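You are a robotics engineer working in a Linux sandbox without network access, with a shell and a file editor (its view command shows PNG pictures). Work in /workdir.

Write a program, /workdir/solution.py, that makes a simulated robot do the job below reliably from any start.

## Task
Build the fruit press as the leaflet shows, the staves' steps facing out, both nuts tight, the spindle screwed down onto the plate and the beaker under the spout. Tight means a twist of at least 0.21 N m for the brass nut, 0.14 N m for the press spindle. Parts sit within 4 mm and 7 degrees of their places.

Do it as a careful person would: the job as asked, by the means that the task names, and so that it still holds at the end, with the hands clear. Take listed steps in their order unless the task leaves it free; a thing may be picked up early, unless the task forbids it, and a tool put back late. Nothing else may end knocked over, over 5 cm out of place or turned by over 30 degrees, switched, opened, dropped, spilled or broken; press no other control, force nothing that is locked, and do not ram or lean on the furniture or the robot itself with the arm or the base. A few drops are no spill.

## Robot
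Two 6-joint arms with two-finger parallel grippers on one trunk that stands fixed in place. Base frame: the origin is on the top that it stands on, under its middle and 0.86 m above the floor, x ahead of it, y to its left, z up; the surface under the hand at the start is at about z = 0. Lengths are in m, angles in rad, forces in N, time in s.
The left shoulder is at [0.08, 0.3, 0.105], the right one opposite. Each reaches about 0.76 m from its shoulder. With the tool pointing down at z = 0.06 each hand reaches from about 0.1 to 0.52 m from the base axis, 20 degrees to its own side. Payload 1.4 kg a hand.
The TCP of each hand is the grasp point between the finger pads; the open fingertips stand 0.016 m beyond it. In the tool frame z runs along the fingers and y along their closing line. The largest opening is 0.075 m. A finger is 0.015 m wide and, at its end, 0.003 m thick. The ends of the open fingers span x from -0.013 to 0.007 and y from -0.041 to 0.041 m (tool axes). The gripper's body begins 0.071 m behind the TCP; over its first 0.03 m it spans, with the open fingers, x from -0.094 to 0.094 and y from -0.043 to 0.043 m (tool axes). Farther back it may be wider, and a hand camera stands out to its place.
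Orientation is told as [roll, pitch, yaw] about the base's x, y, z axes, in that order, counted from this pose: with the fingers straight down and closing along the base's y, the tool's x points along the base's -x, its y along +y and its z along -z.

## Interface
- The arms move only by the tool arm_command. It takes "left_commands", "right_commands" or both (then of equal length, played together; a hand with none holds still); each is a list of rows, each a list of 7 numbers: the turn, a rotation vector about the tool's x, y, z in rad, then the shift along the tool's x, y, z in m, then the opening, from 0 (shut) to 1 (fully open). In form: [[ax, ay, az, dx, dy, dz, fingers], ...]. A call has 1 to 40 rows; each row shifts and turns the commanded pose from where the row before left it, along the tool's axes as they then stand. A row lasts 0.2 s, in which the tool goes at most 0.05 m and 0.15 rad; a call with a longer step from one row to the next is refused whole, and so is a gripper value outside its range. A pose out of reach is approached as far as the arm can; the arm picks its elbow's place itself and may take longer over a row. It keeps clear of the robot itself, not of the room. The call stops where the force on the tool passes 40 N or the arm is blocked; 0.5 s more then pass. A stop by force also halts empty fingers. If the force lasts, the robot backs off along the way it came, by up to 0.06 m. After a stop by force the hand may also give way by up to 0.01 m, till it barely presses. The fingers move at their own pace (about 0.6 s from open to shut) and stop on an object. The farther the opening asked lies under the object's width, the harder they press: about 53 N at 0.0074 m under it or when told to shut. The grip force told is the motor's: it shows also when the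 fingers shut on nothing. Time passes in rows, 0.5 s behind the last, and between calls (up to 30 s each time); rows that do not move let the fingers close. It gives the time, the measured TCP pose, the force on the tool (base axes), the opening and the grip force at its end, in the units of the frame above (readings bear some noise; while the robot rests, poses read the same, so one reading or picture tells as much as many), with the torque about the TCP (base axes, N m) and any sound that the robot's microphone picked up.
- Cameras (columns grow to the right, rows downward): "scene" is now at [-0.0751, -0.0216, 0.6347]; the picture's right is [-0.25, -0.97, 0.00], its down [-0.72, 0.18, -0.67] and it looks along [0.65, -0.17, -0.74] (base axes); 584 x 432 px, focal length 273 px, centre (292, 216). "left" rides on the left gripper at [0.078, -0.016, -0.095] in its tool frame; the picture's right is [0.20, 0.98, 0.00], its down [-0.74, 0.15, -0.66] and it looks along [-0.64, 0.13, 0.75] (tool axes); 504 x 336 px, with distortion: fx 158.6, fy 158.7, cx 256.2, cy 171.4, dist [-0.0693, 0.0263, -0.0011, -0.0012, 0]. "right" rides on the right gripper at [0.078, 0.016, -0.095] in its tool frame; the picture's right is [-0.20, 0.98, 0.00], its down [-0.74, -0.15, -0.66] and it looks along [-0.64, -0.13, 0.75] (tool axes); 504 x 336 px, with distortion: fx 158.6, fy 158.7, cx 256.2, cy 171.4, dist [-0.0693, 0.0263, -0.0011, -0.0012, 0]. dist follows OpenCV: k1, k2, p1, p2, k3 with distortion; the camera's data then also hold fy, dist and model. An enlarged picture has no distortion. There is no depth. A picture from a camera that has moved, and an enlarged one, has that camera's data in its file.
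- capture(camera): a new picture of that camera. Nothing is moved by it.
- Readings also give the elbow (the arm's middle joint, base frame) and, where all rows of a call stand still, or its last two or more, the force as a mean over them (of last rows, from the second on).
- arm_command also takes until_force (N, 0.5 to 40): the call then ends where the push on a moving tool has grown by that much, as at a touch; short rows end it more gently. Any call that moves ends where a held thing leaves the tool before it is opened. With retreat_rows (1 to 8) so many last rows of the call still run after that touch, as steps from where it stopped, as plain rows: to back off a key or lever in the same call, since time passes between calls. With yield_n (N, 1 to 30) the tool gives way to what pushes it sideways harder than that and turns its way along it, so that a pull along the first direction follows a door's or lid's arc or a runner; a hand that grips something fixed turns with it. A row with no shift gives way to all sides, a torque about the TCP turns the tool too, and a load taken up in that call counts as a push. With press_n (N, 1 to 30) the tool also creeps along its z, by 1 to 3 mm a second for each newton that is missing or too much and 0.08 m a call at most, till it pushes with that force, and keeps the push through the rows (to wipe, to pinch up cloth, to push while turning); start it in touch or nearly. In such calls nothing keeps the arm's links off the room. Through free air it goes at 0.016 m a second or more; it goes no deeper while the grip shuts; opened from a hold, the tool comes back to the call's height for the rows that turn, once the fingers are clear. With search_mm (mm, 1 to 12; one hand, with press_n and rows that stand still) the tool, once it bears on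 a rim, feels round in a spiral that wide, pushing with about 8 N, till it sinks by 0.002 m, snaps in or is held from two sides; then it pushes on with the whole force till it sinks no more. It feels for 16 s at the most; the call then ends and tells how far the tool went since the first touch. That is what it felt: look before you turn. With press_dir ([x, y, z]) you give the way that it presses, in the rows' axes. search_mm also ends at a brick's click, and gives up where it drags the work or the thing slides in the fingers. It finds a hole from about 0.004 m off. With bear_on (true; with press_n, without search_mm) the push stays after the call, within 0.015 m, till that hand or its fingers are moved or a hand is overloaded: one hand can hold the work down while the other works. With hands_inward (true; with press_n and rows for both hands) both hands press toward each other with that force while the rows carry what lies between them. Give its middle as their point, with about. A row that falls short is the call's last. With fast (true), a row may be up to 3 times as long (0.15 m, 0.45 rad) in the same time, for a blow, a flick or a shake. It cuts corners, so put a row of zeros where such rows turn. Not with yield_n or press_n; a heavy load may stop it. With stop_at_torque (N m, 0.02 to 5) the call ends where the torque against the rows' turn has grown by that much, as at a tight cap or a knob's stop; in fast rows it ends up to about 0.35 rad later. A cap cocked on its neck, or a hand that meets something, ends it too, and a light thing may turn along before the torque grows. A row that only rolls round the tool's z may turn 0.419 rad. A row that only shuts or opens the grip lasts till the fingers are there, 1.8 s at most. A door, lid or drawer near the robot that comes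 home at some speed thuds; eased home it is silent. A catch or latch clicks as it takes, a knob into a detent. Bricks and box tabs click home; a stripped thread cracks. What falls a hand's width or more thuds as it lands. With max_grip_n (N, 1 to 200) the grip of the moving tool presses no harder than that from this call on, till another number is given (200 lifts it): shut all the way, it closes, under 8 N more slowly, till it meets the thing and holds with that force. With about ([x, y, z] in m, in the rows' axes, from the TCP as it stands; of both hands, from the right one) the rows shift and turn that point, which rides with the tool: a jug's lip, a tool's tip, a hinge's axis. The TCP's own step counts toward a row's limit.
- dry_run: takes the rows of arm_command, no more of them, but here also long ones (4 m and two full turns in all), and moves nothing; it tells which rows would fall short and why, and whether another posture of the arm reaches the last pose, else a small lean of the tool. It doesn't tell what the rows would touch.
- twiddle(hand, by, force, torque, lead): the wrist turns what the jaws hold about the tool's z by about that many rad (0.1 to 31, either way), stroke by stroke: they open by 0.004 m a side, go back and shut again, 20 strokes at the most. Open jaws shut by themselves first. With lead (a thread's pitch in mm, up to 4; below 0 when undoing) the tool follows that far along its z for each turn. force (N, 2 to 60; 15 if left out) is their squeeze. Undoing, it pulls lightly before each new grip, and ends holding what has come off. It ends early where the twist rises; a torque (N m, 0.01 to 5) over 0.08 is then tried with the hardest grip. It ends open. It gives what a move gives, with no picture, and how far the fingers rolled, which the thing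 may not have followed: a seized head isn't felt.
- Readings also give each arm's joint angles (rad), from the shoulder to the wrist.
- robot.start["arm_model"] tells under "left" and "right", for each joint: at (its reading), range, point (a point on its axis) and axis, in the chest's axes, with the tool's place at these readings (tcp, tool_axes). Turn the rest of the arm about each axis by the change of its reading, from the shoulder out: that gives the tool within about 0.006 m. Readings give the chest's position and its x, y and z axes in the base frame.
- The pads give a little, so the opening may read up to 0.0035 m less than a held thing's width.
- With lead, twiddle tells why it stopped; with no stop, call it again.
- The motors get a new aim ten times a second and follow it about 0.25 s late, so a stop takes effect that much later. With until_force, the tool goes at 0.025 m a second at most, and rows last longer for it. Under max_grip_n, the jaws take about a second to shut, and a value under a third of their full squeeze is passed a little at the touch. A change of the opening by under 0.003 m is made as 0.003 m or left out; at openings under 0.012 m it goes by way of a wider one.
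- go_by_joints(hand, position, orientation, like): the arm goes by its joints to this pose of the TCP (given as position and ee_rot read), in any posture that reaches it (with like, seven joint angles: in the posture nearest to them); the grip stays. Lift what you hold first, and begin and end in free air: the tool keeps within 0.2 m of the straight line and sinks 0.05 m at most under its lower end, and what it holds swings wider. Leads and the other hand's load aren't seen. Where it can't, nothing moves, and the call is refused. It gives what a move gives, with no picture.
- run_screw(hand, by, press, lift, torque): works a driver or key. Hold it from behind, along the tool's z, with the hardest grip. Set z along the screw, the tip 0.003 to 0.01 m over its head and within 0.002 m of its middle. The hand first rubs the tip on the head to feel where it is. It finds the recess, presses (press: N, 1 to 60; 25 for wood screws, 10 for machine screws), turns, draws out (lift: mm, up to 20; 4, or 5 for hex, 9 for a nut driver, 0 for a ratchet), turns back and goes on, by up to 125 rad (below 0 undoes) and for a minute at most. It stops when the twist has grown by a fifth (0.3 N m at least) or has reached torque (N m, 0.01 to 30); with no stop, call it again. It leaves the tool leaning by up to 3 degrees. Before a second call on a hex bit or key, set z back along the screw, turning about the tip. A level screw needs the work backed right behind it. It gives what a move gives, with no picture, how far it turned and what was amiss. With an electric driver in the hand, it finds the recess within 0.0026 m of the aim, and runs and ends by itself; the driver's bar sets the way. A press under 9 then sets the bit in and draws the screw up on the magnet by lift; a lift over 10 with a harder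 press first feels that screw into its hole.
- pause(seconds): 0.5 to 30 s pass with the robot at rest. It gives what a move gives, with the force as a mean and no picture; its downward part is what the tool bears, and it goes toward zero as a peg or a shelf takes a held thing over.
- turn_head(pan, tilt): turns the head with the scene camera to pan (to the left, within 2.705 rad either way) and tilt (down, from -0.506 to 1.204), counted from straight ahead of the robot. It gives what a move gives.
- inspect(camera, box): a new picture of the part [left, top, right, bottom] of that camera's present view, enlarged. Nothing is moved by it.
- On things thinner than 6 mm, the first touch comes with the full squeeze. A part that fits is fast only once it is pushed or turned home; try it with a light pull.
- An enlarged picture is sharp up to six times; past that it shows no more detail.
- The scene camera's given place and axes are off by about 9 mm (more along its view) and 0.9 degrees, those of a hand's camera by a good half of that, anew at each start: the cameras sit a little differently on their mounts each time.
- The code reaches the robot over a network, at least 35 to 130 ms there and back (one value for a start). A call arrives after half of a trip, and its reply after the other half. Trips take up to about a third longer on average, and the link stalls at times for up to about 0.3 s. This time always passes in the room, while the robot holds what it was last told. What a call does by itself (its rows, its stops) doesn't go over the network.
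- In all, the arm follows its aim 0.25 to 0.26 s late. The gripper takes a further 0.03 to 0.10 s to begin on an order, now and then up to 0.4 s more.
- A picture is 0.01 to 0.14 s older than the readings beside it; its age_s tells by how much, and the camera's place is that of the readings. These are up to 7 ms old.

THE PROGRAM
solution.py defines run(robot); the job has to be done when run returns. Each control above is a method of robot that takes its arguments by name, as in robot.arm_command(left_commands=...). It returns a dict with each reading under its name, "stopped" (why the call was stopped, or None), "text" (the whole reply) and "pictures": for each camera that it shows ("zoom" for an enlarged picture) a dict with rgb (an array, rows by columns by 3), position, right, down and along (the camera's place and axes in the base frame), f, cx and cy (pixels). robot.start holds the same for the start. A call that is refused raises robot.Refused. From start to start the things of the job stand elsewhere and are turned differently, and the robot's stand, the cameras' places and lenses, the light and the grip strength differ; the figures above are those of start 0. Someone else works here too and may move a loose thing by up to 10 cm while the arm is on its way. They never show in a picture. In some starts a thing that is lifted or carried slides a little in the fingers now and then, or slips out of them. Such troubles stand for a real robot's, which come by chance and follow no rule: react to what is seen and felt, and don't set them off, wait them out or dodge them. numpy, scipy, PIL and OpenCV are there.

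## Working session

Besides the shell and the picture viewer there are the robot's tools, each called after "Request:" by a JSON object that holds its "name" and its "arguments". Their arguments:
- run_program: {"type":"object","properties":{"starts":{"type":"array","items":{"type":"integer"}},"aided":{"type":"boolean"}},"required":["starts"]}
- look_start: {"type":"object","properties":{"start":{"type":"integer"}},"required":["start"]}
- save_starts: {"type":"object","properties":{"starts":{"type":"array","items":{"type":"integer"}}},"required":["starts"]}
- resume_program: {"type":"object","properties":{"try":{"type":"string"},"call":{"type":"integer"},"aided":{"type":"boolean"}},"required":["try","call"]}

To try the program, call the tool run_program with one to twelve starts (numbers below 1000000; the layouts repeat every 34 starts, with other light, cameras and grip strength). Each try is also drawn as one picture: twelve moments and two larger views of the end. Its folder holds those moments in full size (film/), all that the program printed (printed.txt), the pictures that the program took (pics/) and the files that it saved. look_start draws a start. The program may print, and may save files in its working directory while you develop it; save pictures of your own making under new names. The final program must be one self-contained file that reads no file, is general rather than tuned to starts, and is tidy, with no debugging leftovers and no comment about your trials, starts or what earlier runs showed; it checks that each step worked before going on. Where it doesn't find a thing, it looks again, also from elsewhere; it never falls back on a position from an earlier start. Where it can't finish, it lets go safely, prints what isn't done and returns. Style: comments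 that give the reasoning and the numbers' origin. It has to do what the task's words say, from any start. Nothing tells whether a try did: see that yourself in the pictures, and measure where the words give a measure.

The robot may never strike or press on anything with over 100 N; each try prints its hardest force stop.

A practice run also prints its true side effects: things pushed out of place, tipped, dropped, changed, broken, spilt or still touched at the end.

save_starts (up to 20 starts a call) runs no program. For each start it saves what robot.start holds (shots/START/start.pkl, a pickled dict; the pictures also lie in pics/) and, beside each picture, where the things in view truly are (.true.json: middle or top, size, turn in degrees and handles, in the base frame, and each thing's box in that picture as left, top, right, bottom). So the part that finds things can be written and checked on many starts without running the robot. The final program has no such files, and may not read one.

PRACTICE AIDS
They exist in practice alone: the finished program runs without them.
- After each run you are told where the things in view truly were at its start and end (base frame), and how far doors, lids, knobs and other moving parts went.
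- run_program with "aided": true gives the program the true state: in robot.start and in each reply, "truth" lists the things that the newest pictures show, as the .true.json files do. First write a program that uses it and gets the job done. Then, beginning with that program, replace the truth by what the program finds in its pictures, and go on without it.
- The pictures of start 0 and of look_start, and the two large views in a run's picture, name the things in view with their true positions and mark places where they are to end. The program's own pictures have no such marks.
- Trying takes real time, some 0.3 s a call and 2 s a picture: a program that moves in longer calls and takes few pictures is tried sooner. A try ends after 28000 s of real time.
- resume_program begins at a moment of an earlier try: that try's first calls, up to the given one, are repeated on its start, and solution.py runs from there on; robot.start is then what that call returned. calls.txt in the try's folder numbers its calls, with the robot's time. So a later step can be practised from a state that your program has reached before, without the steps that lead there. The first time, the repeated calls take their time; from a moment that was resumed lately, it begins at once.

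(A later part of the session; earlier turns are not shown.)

Request:
{"name": "run_program", "arguments": {"starts": [0,1,2,3,7,8,11,12,14,15]}}

```text
start 0: the program ran to its end; ended at 2477 s after 2156 calls; force stops 9, the hardest at 44 N; side effects: fp sieve is still touched; picture: runs/014_start0/film.png
truly, at the start (base frame, m): press stand middle [0.353, -0.12, 0.11], turned -84.0 degrees; oak stave middle [0.351, 0.255, 0.052], turned -85.0 degrees; oak stave middle [0.356, 0.204, 0.052], turned -85.0 degrees; oak stave middle [0.36, 0.152, 0.052], turned -85.0 degrees; oak stave middle [0.365, 0.1, 0.052], turned -85.0 degrees; oak stave middle [0.37, 0.048, 0.052], turned -85.0 degrees; oak stave middle [0.417, 0.262, 0.052], turned -85.0 degrees; oak stave middle [0.422, 0.21, 0.052], turned -85.0 degrees; oak stave middle [0.427, 0.158, 0.052], turned -85.0 degrees; oak stave middle [0.432, 0.106, 0.052], turned -85.0 degrees; oak stave middle [0.437, 0.055, 0.052], turned -85.0 degrees; steel hoop middle [0.244, 0.181, 0.027], turned -85.0 degrees; mash sieve middle [0.315, -0.324, 0.053], turned -135.0 degrees; press plate middle [0.175, -0.343, 0.017], turned -109.0 degrees; press beam middle [0.478, -0.384, 0.034], turned -85.0 degrees; juice beaker middle [0.222, 0.045, 0.034], turned -50.0 degrees
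truly, at the end (base frame, m): press stand middle [0.359, -0.118, 0.11], turned -84.0 degrees; oak stave middle [0.386, -0.134, 0.099], turned -68.0 degrees; oak stave middle [0.352, -0.117, 0.117], turned -84.0 degrees; oak stave middle [0.365, -0.094, 0.098], turned -104.0 degrees; oak stave middle [0.392, -0.161, 0.116], turned -12.0 degrees; oak stave middle [0.446, -0.138, 0.115], turned 59.0 degrees; oak stave middle [0.454, -0.107, 0.115], turned 96.0 degrees; oak stave middle [0.441, -0.077, 0.115], turned 132.0 degrees; oak stave middle [0.412, -0.061, 0.115], turned 169.0 degrees; oak stave middle [0.38, -0.066, 0.115], turned -154.0 degrees; oak stave middle [0.422, -0.158, 0.115], turned 24.0 degrees; steel hoop middle [0.405, -0.11, 0.145], turned -173.0 degrees; mash sieve middle [0.407, -0.108, 0.147], turned -41.0 degrees; press plate middle [0.175, -0.343, 0.017], turned -109.0 degrees; press beam middle [0.478, -0.384, 0.034], turned -85.0 degrees; juice beaker middle [0.222, 0.045, 0.034], turned -50.0 degrees
DF3 DFF3 DF!3 DF3 3 DF3 3 DFF3 3 !F3 FAIL the hoop does not come to sit in its place
WATCHDOG 5401

start 1: the program ran to its end; ended at 2021 s after 1606 calls; force stops 0; side effects: hazelnut cup was pushed out of place; picture: runs/014_start1/film.png
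truly, at the start (base frame, m): press stand middle [0.312, 0.12, 0.11], turned -101.0 degrees; oak stave middle [0.461, 0.476, 0.052], turned -100.0 degrees; oak stave middle [0.453, 0.424, 0.052], turned -100.0 degrees; oak stave middle [0.444, 0.373, 0.052], turned -100.0 degrees; oak stave middle [0.436, 0.322, 0.052], turned -100.0 degrees; oak stave middle [0.427, 0.27, 0.052], turned -100.0 degrees; oak stave middle [0.527, 0.465, 0.052], turned -100.0 degrees; oak stave middle [0.519, 0.413, 0.052], turned -100.0 degrees; oak stave middle [0.51, 0.362, 0.052], turned -100.0 degrees; oak stave middle [0.502, 0.311, 0.052], turned -100.0 degrees; oak stave middle [0.493, 0.259, 0.052], turned -100.0 degrees; steel hoop middle [0.339, 0.431, 0.027], turned -100.0 degrees; mash sieve middle [0.338, -0.08, 0.053], turned -100.0 degrees; press plate middle [0.19, -0.058, 0.029], turned 134.0 degrees; press beam middle [0.42, -0.175, 0.034], turned -100.0 degrees; juice beaker middle [0.246, 0.306, 0.034], turned -88.0 degrees
truly, at the end (base frame, m): press stand middle [0.369, -0.011, 0.11], turned -118.0 degrees; oak stave middle [0.457, -0.024, 0.115], turned 98.0 degrees; oak stave middle [0.415, 0.019, 0.115], turned 170.0 degrees; oak stave middle [0.356, -0.039, 0.115], turned -82.0 degrees; oak stave middle [0.37, -0.067, 0.115], turned -47.0 degrees; oak stave middle [0.398, -0.081, 0.115], turned -11.0 degrees; oak stave middle [0.451, -0.055, 0.115], turned 61.0 degrees; oak stave middle [0.384, 0.014, 0.115], turned -154.0 degrees; oak stave middle [0.362, -0.008, 0.115], turned -118.0 degrees; oak stave middle [0.429, -0.077, 0.115], turned 26.0 degrees; steel hoop middle [0.408, -0.032, 0.144], turned 152.0 degrees; mash sieve middle [0.407,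 -0.033, 0.132], turned -78.0 degrees; press plate middle [0.406, -0.032, 0.17], turned -161.0 degrees; press beam middle [0.406, -0.03, 0.203], turned -118.0 degrees; juice beaker middle [0.313, 0.018, 0.04], turned -81.0 degrees; brass nut middle [0.45, 0.051, 0.216], turned -70.0 degrees
D3 3 D3 3 3 5 3 3 3 D5 ho4 si3 pl3 be5 nu6 T8.1:0.47 nu!!!!6 T26.0:0.40 sp!!F!D!F!F5 T10.4:0.38 be2 The press is built.

start 2: the program ran to its end; ended at 1913 s after 1825 calls; force stops 2, the hardest at 43 N; side effects: none; picture: runs/014_start2/film.png
truly, at the start (base frame, m): press stand middle [0.297, -0.133, 0.11], turned -90.0 degrees; oak stave middle [0.377, 0.244, 0.052], turned -92.0 degrees; oak stave middle [0.374, 0.192, 0.052], turned -92.0 degrees; oak stave middle [0.372, 0.14, 0.052], turned -92.0 degrees; oak stave middle [0.37, 0.088, 0.052], turned -92.0 degrees; oak stave middle [0.368, 0.036, 0.052], turned -92.0 degrees; oak stave middle [0.443, 0.241, 0.052], turned -92.0 degrees; oak stave middle [0.441, 0.189, 0.052], turned -92.0 degrees; oak stave middle [0.439, 0.137, 0.052], turned -92.0 degrees; oak stave middle [0.437, 0.085, 0.052], turned -92.0 degrees; oak stave middle [0.435, 0.033, 0.052], turned -92.0 degrees; steel hoop middle [0.261, 0.185, 0.027], turned -92.0 degrees; mash sieve middle [0.322, -0.322, 0.053], turned -92.0 degrees; press plate middle [0.224, -0.351, 0.029], turned -2.0 degrees; press beam middle [0.416, -0.406, 0.034], turned -92.0 degrees; juice beaker middle [0.255, 0.05, 0.034], turned -92.0 degrees
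truly, at the end (base frame, m): press stand middle [0.29, -0.13, 0.11], turned -93.0 degrees; oak stave middle [0.363, -0.187, 0.123], turned 15.0 degrees; oak stave middle [0.374, 0.192, 0.052], turned -92.0 degrees; oak stave middle [0.372, 0.14, 0.052], turned -92.0 degrees; oak stave middle [0.37, 0.088, 0.052], turned -92.0 degrees; oak stave middle [0.375, -0.105, 0.115], turned 123.0 degrees; oak stave middle [0.373, -0.163, 0.116], turned 51.0 degrees; oak stave middle [0.384, -0.136, 0.115], turned 87.0 degrees; oak stave middle [0.351, -0.085, 0.115], turned 159.0 degrees; oak stave middle [0.437, 0.085, 0.052], turned -92.0 degrees; oak stave middle [0.329, -0.191, 0.118], turned -21.0 degrees; steel hoop middle [0.153, -0.224, 0.02], turned -59.0 degrees; mash sieve middle [0.332, -0.131, 0.132], turned -87.0 degrees; press plate middle [0.332, -0.13, 0.17], turned 90.0 degrees; press beam middle [0.333, -0.132, 0.203], turned 87.0 degrees; juice beaker middle [0.255, 0.05, 0.034], turned -92.0 degrees
FDF3 DF3 DF3 DF3 7 FAIL the stave does not come to sit in its place
FAIL no grip takes the hoop to its place
siF3 pl3 be!F!5 FAIL the right arm finds no clear way
FAIL the right arm finds no clear way
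Gave up: the right arm finds no clear way. Not done: beaker, last look.

start 3: the program ran to its end; ended at 2728 s after 2714 calls; force stops 8, the hardest at 42 N; side effects: fp sieve is still touched; picture: runs/014_start3/film.png
truly, at the start (base frame, m): press stand middle [0.339, -0.06, 0.11], turned -95.0 degrees; oak stave middle [0.416, 0.311, 0.052], turned -95.0 degrees; oak stave middle [0.412, 0.259, 0.052], turned -95.0 degrees; oak stave middle [0.407, 0.207, 0.052], turned -95.0 degrees; oak stave middle [0.403, 0.156, 0.052], turned -95.0 degrees; oak stave middle [0.399, 0.104, 0.052], turned -95.0 degrees; oak stave middle [0.483, 0.306, 0.052], turned -95.0 degrees; oak stave middle [0.478, 0.254, 0.052], turned -95.0 degrees; oak stave middle [0.474, 0.202, 0.052], turned -95.0 degrees; oak stave middle [0.47, 0.15, 0.052], turned -95.0 degrees; oak stave middle [0.465, 0.098, 0.052], turned -95.0 degrees; steel hoop middle [0.298, 0.257, 0.027], turned -95.0 degrees; mash sieve middle [0.339, -0.252, 0.053], turned -95.0 degrees; press plate middle [0.168, -0.241, 0.027], turned 154.0 degrees; press beam middle [0.429, -0.34, 0.034], turned -95.0 degrees; juice beaker middle [0.177, 0.114, 0.022], turned -19.0 degrees
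truly, at the end (base frame, m): press stand middle [0.346, -0.057, 0.11], turned -95.0 degrees; oak stave middle [0.439, -0.065, 0.115], turned 86.0 degrees; oak stave middle [0.433, 0.263, 0.032], turned -93.0 degrees; oak stave middle [0.376, -0.01, 0.115], turned -166.0 degrees; oak stave middle [0.351, -0.088, 0.099], turned -58.0 degrees; oak stave middle [0.408, -0.013, 0.115], turned 158.0 degrees; oak stave middle [0.432, -0.034, 0.115], turned 121.0 degrees; oak stave middle [0.427, -0.094, 0.115], turned 49.0 degrees; oak stave middle [0.378, -0.111, 0.099], turned -41.0 degrees; oak stave middle [0.349, -0.028, 0.115], turned -131.0 degrees; oak stave middle [0.231, -0.251, 0.02], turned -153.0 degrees; steel hoop middle [0.299, -0.159, 0.025], turned -160.0 degrees; mash sieve middle [0.389, -0.057, 0.145], turned -149.0 degrees; press plate middle [0.168, -0.241, 0.027], turned 154.0 degrees; press beam middle [0.429, -0.34, 0.034], turned -95.0 degrees; juice beaker middle [0.176, 0.114, 0.022], turned -19.0 degrees
DFF3 FFF6 DFF5 F3 DF5 F3 3 F3 DF3 FAIL no grip takes the stave to its place
FAIL the hoop does not go in
WATCHDOG 5401

start 7: the program ran to its end; ended at 2118 s after 1897 calls; force stops 9, the hardest at 44 N; side effects: fp sieve is still touched; picture: runs/014_start7/film.png
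truly, at the start (base frame, m): press stand middle [0.311, -0.107, 0.11], turned -90.0 degrees; oak stave middle [0.344, 0.264, 0.052], turned -90.0 degrees; oak stave middle [0.344, 0.212, 0.052], turned -90.0 degrees; oak stave middle [0.344, 0.16, 0.052], turned -90.0 degrees; oak stave middle [0.343, 0.108, 0.052], turned -90.0 degrees; oak stave middle [0.343, 0.056, 0.052], turned -90.0 degrees; oak stave middle [0.411, 0.263, 0.052], turned -90.0 degrees; oak stave middle [0.411, 0.211, 0.052], turned -90.0 degrees; oak stave middle [0.411, 0.159, 0.052], turned -90.0 degrees; oak stave middle [0.41, 0.107, 0.052], turned -90.0 degrees; oak stave middle [0.41, 0.055, 0.052], turned -90.0 degrees; steel hoop middle [0.231, 0.2, 0.027], turned -90.0 degrees; mash sieve middle [0.311, -0.304, 0.053], turned -90.0 degrees; press plate middle [0.172, -0.348, 0.029], turned -137.0 degrees; press beam middle [0.408, -0.385, 0.034], turned -90.0 degrees; juice beaker middle [0.113, 0.073, 0.022], turned -89.0 degrees
truly, at the end (base frame, m): press stand middle [0.337, -0.089, 0.11], turned -89.0 degrees; oak stave middle [0.421, -0.058, 0.115], turned 127.0 degrees; oak stave middle [0.329, -0.089, 0.115], turned -90.0 degrees; oak stave middle [0.337, -0.059, 0.115], turned -123.0 degrees; oak stave middle [0.358, -0.095, 0.099], turned -12.0 degrees; oak stave middle [0.421, -0.118, 0.115], turned 54.0 degrees; oak stave middle [0.43, -0.089, 0.115], turned 91.0 degrees; oak stave middle [0.396, -0.136, 0.115], turned 19.0 degrees; oak stave middle [0.394, -0.04, 0.115], turned 163.0 degrees; oak stave middle [0.362, -0.04, 0.115], turned -160.0 degrees; oak stave middle [0.385, -0.09, 0.099], turned -12.0 degrees; steel hoop middle [0.382, -0.085, 0.146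], turned 174.0 degrees; mash sieve middle [0.381, -0.086, 0.147], turned 17.0 degrees; press plate middle [0.172, -0.348, 0.029], turned -137.0 degrees; press beam middle [0.408, -0.385, 0.034], turned -90.0 degrees; juice beaker middle [0.113, 0.073, 0.022], turned -89.0 degrees
D3 D3 D3 3 3 D5 3 3 3 3 FAIL the hoop does not come to sit in its place
WATCHDOG 5401

start 8: the program ran to its end; ended at 192 s after 121 calls; force stops 0; side effects: none; picture: runs/014_start8/film.png
truly, at the start (base frame, m): press stand middle [0.319, -0.025, 0.11], turned -85.0 degrees; oak stave middle [0.331, 0.354, 0.052], turned -85.0 degrees; oak stave middle [0.335, 0.302, 0.052], turned -85.0 degrees; oak stave middle [0.34, 0.25, 0.052], turned -85.0 degrees; oak stave middle [0.345, 0.198, 0.052], turned -85.0 degrees; oak stave middle [0.349, 0.146, 0.052], turned -85.0 degrees; oak stave middle [0.398, 0.36, 0.052], turned -85.0 degrees; oak stave middle [0.402, 0.308, 0.052], turned -85.0 degrees; oak stave middle [0.407, 0.256, 0.052], turned -85.0 degrees; oak stave middle [0.411, 0.204, 0.052], turned -85.0 degrees; oak stave middle [0.416, 0.152, 0.052], turned -85.0 degrees; steel hoop middle [0.224, 0.28, 0.027], turned -85.0 degrees; mash sieve middle [0.359, -0.238, 0.053], turned 44.0 degrees; press plate middle [0.219, -0.217, 0.029], turned 7.0 degrees; press beam middle [0.455, -0.286, 0.034], turned -85.0 degrees; juice beaker middle [0.14, 0.116, 0.028], turned 16.0 degrees
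truly, at the end (base frame, m): press stand middle [0.319, -0.025, 0.11], turned -85.0 degrees; oak stave middle [0.331, 0.354, 0.052], turned -85.0 degrees; oak stave middle [0.335, 0.302, 0.052], turned -85.0 degrees; oak stave middle [0.34, 0.25, 0.052], turned -85.0 degrees; oak stave middle [0.345, 0.198, 0.052], turned -85.0 degrees; oak stave middle [0.349, 0.146, 0.052], turned -85.0 degrees; oak stave middle [0.398, 0.36, 0.052], turned -85.0 degrees; oak stave middle [0.402, 0.308, 0.052], turned -85.0 degrees; oak stave middle [0.407, 0.256, 0.052], turned -85.0 degrees; oak stave middle [0.411, 0.204, 0.052], turned -85.0 degrees; oak stave middle [0.416, 0.152, 0.052], turned -85.0 degrees; steel hoop middle [0.224, 0.28, 0.027], turned -85.0 degrees; mash sieve middle [0.359, -0.238, 0.053], turned 44.0 degrees; press plate middle [0.219, -0.217, 0.029], turned 7.0 degrees; press beam middle [0.455, -0.286, 0.034], turned -85.0 degrees; juice beaker middle [0.14, 0.116, 0.028], turned 16.0 degrees
Gave up: the right arm was stopped: out of reach. Not done: finding the parts, staves, hoop, sieve, plate, beam, nuts, spindle, beaker, last look.

start 11: the program ran to its end; ended at 1965 s after 1794 calls; force stops 9, the hardest at 45 N; side effects: none; picture: runs/014_start11/film.png
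truly, at the start (base frame, m): press stand middle [0.338, 0.159, 0.11], turned -103.0 degrees; oak stave middle [0.468, 0.515, 0.052], turned -103.0 degrees; oak stave middle [0.456, 0.464, 0.052], turned -103.0 degrees; oak stave middle [0.444, 0.414, 0.052], turned -103.0 degrees; oak stave middle [0.433, 0.363, 0.052], turned -103.0 degrees; oak stave middle [0.421, 0.312, 0.052], turned -103.0 degrees; oak stave middle [0.533, 0.5, 0.052], turned -103.0 degrees; oak stave middle [0.522, 0.449, 0.052], turned -103.0 degrees; oak stave middle [0.51, 0.398, 0.052], turned -103.0 degrees; oak stave middle [0.498, 0.348, 0.052], turned -103.0 degrees; oak stave middle [0.486, 0.297, 0.052], turned -103.0 degrees; steel hoop middle [0.344, 0.478, 0.027], turned -103.0 degrees; mash sieve middle [0.278, -0.075, 0.053], turned -56.0 degrees; press plate middle [0.124, -0.005, 0.024], turned -91.0 degrees; press beam middle [0.386, -0.131, 0.034], turned -103.0 degrees; juice beaker middle [0.218, 0.415, 0.022], turned 109.0 degrees
truly, at the end (base frame, m): press stand middle [0.374, 0.137, 0.11], turned -103.0 degrees; oak stave middle [0.462, 0.149, 0.115], turned 113.0 degrees; oak stave middle [0.441, 0.172, 0.115], turned 151.0 degrees; oak stave middle [0.41, 0.179, 0.115], turned -174.0 degrees; oak stave middle [0.43, -0.017, 0.02], turned -121.0 degrees; oak stave middle [0.449, 0.09, 0.115], turned 41.0 degrees; oak stave middle [0.465, 0.117, 0.115], turned 77.0 degrees; oak stave middle [0.277, 0.202, 0.03], turned 100.0 degrees; oak stave middle [0.51, 0.398, 0.052], turned -103.0 degrees; oak stave middle [0.368, 0.108, 0.115], turned -68.0 degrees; oak stave middle [0.486, 0.297, 0.052], turned -103.0 degrees; steel hoop middle [0.323, 0.248, 0.032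], turned -174.0 degrees; mash sieve middle [0.413, 0.13, 0.132], turned 40.0 degrees; press plate middle [0.412, 0.131, 0.17], turned -117.0 degrees; press beam middle [0.386, -0.131, 0.034], turned -103.0 degrees; juice beaker middle [0.218, 0.415, 0.022], turned 109.0 degrees
DF3 D3 D3 F3 3 D3 3 D3 FAIL no grip takes the stave to its place
FAIL the left arm was stopped: stopped in row 9 (left hand): the force on the tool passed its limit at 41 N (the readings are from after the stop); the commanded pose is now the measured one
siF!3 Gave up: the plate does not come to sit in its place. Not done: plate, beam, nuts, spindle, beaker, last look.

start 12: the program ran to its end; ended at 2329 s after 2133 calls; force stops 0; side effects: none; picture: runs/014_start12/film.png
truly, at the start (base frame, m): press stand middle [0.337, 0.137, 0.11], turned -98.0 degrees; oak stave middle [0.437, 0.5, 0.052], turned -99.0 degrees; oak stave middle [0.429, 0.448, 0.052], turned -99.0 degrees; oak stave middle [0.421, 0.397, 0.052], turned -99.0 degrees; oak stave middle [0.414, 0.345, 0.052], turned -99.0 degrees; oak stave middle [0.406, 0.294, 0.052], turned -99.0 degrees; oak stave middle [0.503, 0.49, 0.052], turned -99.0 degrees; oak stave middle [0.496, 0.438, 0.052], turned -99.0 degrees; oak stave middle [0.488, 0.387, 0.052], turned -99.0 degrees; oak stave middle [0.48, 0.335, 0.052], turned -99.0 degrees; oak stave middle [0.472, 0.284, 0.052], turned -99.0 degrees; steel hoop middle [0.316, 0.453, 0.027], turned -99.0 degrees; mash sieve middle [0.326, -0.055, 0.053], turned -98.0 degrees; press plate middle [0.132, 0.019, 0.017], turned 158.0 degrees; press beam middle [0.411, -0.148, 0.034], turned -98.0 degrees; juice beaker middle [0.173, 0.292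, 0.022], turned 121.0 degrees
truly, at the end (base frame, m): press stand middle [0.337, 0.138, 0.11], turned -98.0 degrees; oak stave middle [0.424, 0.155, 0.115], turned 118.0 degrees; oak stave middle [0.371, 0.181, 0.115], turned -170.0 degrees; oak stave middle [0.357, 0.086, 0.115], turned -27.0 degrees; oak stave middle [0.429, 0.124, 0.115], turned 82.0 degrees; oak stave middle [0.388, 0.081, 0.115], turned 9.0 degrees; oak stave middle [0.33, 0.139, 0.115], turned -98.0 degrees; oak stave middle [0.343, 0.167, 0.115], turned -134.0 degrees; oak stave middle [0.335, 0.108, 0.115], turned -63.0 degrees; oak stave middle [0.416, 0.096, 0.115], turned 45.0 degrees; steel hoop middle [0.381, 0.131, 0.144], turned 172.0 degrees; mash sieve middle [0.38, 0.13, 0.132], turned -39.0 degrees; press plate middle [0.38, 0.129, 0.17], turned -87.0 degrees; press beam middle [0.38, 0.132, 0.203], turned -98.0 degrees; juice beaker middle [0.276, 0.146, 0.04], turned 10.0 degrees; brass nut middle [0.366, 0.039, 0.216], turned -165.0 degrees
D3 D5 D5 3 3 D3 3 D3 D3 D3 ho5 si3 pl3 be5 nuF11 T45.9:0.47 FAIL no grip takes the nut to its place
sp6 T19.3:0.41 beDF2 The press is built.
T64.9:0.75 T65.2:0.80 T63.9:0.94 T66.0:0.86 T65.2:0.76 T66.5:0.36 T68.1:0.71 T67.6:0.18 the nut does not come tight

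start 14: the program ran to its end; ended at 2398 s after 2122 calls; force stops 0; side effects: none; picture: runs/014_start14/film.png
truly, at the start (base frame, m): press stand middle [0.348, -0.002, 0.11], turned -85.0 degrees; oak stave middle [0.358, 0.377, 0.052], turned -85.0 degrees; oak stave middle [0.363, 0.325, 0.052], turned -85.0 degrees; oak stave middle [0.368, 0.273, 0.052], turned -85.0 degrees; oak stave middle [0.373, 0.222, 0.052], turned -85.0 degrees; oak stave middle [0.378, 0.17, 0.052], turned -85.0 degrees; oak stave middle [0.424, 0.383, 0.052], turned -85.0 degrees; oak stave middle [0.429, 0.331, 0.052], turned -85.0 degrees; oak stave middle [0.434, 0.28, 0.052], turned -85.0 degrees; oak stave middle [0.439, 0.228, 0.052], turned -85.0 degrees; oak stave middle [0.444, 0.176, 0.052], turned -85.0 degrees; steel hoop middle [0.251, 0.302, 0.027], turned -85.0 degrees; mash sieve middle [0.332, -0.247, 0.053], turned -176.0 degrees; press plate middle [0.184, -0.261, 0.017], turned -117.0 degrees; press beam middle [0.486, -0.262, 0.034], turned -85.0 degrees; juice beaker middle [0.15, 0.117, 0.022], turned 141.0 degrees
truly, at the end (base frame, m): press stand middle [0.348, -0.001, 0.11], turned -85.0 degrees; oak stave middle [0.441, 0.007, 0.115], turned 96.0 degrees; oak stave middle [0.402, 0.052, 0.115], turned 167.0 degrees; oak stave middle [0.371, 0.049, 0.115], turned -158.0 degrees; oak stave middle [0.352, -0.031, 0.115], turned -48.0 degrees; oak stave middle [0.411, -0.044, 0.115], turned 23.0 degrees; oak stave middle [0.429, 0.036, 0.115], turned 131.0 degrees; oak stave middle [0.435, -0.024, 0.115], turned 59.0 degrees; oak stave middle [0.347, 0.029, 0.115], turned -121.0 degrees; oak stave middle [0.34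, -0.002, 0.115], turned -85.0 degrees; oak stave middle [0.379, -0.047, 0.115], turned -13.0 degrees; steel hoop middle [0.39, 0.002, 0.145], turned 5.0 degrees; mash sieve middle [0.391, 0.002, 0.132], turned -95.0 degrees; press plate middle [0.39, 0.003, 0.17], turned -29.0 degrees; press beam middle [0.39, 0.002, 0.203], turned -85.0 degrees; juice beaker middle [0.285, -0.008, 0.04], turned -126.0 degrees
D3 5 D3 3 !3 8 4 3 D5 3 ho5 si3 pl!3 be!!9 nu!F6 T36.3:0.45 nu!6 T32.9:0.41 spD!!!6 T14.2:0.69 be2 The press is built.
T66.2:0.74 T65.0:0.85 T65.0:0.88 T64.8:0.86 T64.9:1.00 T65.9:0.81 T65.8:0.65 the nut does not come tight
T14.4:1.59

start 15: the program ran to its end; ended at 1785 s after 1712 calls; force stops 0; side effects: none; picture: runs/014_start15/film.png
truly, at the start (base frame, m): press stand middle [0.328, 0.01, 0.11], turned -82.0 degrees; oak stave middle [0.312, 0.381, 0.052], turned -83.0 degrees; oak stave middle [0.318, 0.33, 0.052], turned -83.0 degrees; oak stave middle [0.324, 0.278, 0.052], turned -83.0 degrees; oak stave middle [0.33, 0.226, 0.052], turned -83.0 degrees; oak stave middle [0.336, 0.175, 0.052], turned -83.0 degrees; oak stave middle [0.378, 0.389, 0.052], turned -83.0 degrees; oak stave middle [0.384, 0.337, 0.052], turned -83.0 degrees; oak stave middle [0.39, 0.286, 0.052], turned -83.0 degrees; oak stave middle [0.396, 0.234, 0.052], turned -83.0 degrees; oak stave middle [0.402, 0.183, 0.052], turned -83.0 degrees; steel hoop middle [0.207, 0.305, 0.027], turned -83.0 degrees; mash sieve middle [0.331, -0.167, 0.053], turned 111.0 degrees; press plate middle [0.185, -0.195, 0.024], turned 122.0 degrees; press beam middle [0.477, -0.244, 0.034], turned -82.0 degrees; juice beaker middle [0.112, 0.126, 0.022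], turned 122.0 degrees
truly, at the end (base frame, m): press stand middle [0.389, 0.033, 0.11], turned -78.0 degrees; oak stave middle [0.48, 0.053, 0.115], turned 102.0 degrees; oak stave middle [0.299, 0.361, 0.052], turned -76.0 degrees; oak stave middle [0.435, 0.093, 0.115], turned 174.0 degrees; oak stave middle [0.421, 0.0, 0.099], turned 121.0 degrees; oak stave middle [0.477, 0.021, 0.115], turned 68.0 degrees; oak stave middle [0.464, 0.08, 0.115], turned 138.0 degrees; oak stave middle [0.364, 0.377, 0.052], turned -76.0 degrees; oak stave middle [0.376, 0.327, 0.052], turned -76.0 degrees; oak stave middle [0.154, 0.24, 0.02], turned 108.0 degrees; oak stave middle [0.456, -0.002, 0.115], turned 31.0 degrees; steel hoop middle [0.191, 0.322, 0.027], turned -76.0 degrees; mash sieve middle [0.364, -0.244, 0.053], turned 100.0 degrees; press plate middle [0.185, -0.195, 0.024], turned 122.0 degrees; press beam middle [0.477, -0.244, 0.034], turned -82.0 degrees; juice beaker middle [0.112, 0.126, 0.022], turned 122.0 degrees
FD5 3 D3 3 3 FAIL the left arm was stopped: out of reach
FAIL something is in the left arm's way
Gave up: the sieve does not go in. Not done: sieve, plate, beam, nuts, spindle, beaker, last look.
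```

```bash
cd /workdir && wc -l src/*.py && ls runs | tail -15
```

```text
## run 013: 12 starts thrashed memory (4 GB box; keep each program < 280 MB). src now has k_screws.py, l_job.py (run()). exp/full.py = full job + overload test.
   189 src/a_kin.py
   187 src/b_shape.py
   269 src/c_models.py
   194 src/d_view.py
   331 src/e_world.py
   223 src/f_bench.py
   210 src/g_motion.py
   251 src/h_eyes.py
   139 src/i_plan.py
   138 src/j_hands.py
   135 src/k_screws.py
    50 src/kin0.py
   231 src/l_job.py
  2547 total
013_start2
013_start3
013_start5
013_start7
013_start8
014_start0
014_start1
014_start11
014_start12
014_start14
014_start15
014_start2
014_start3
014_start7
014_start8
```

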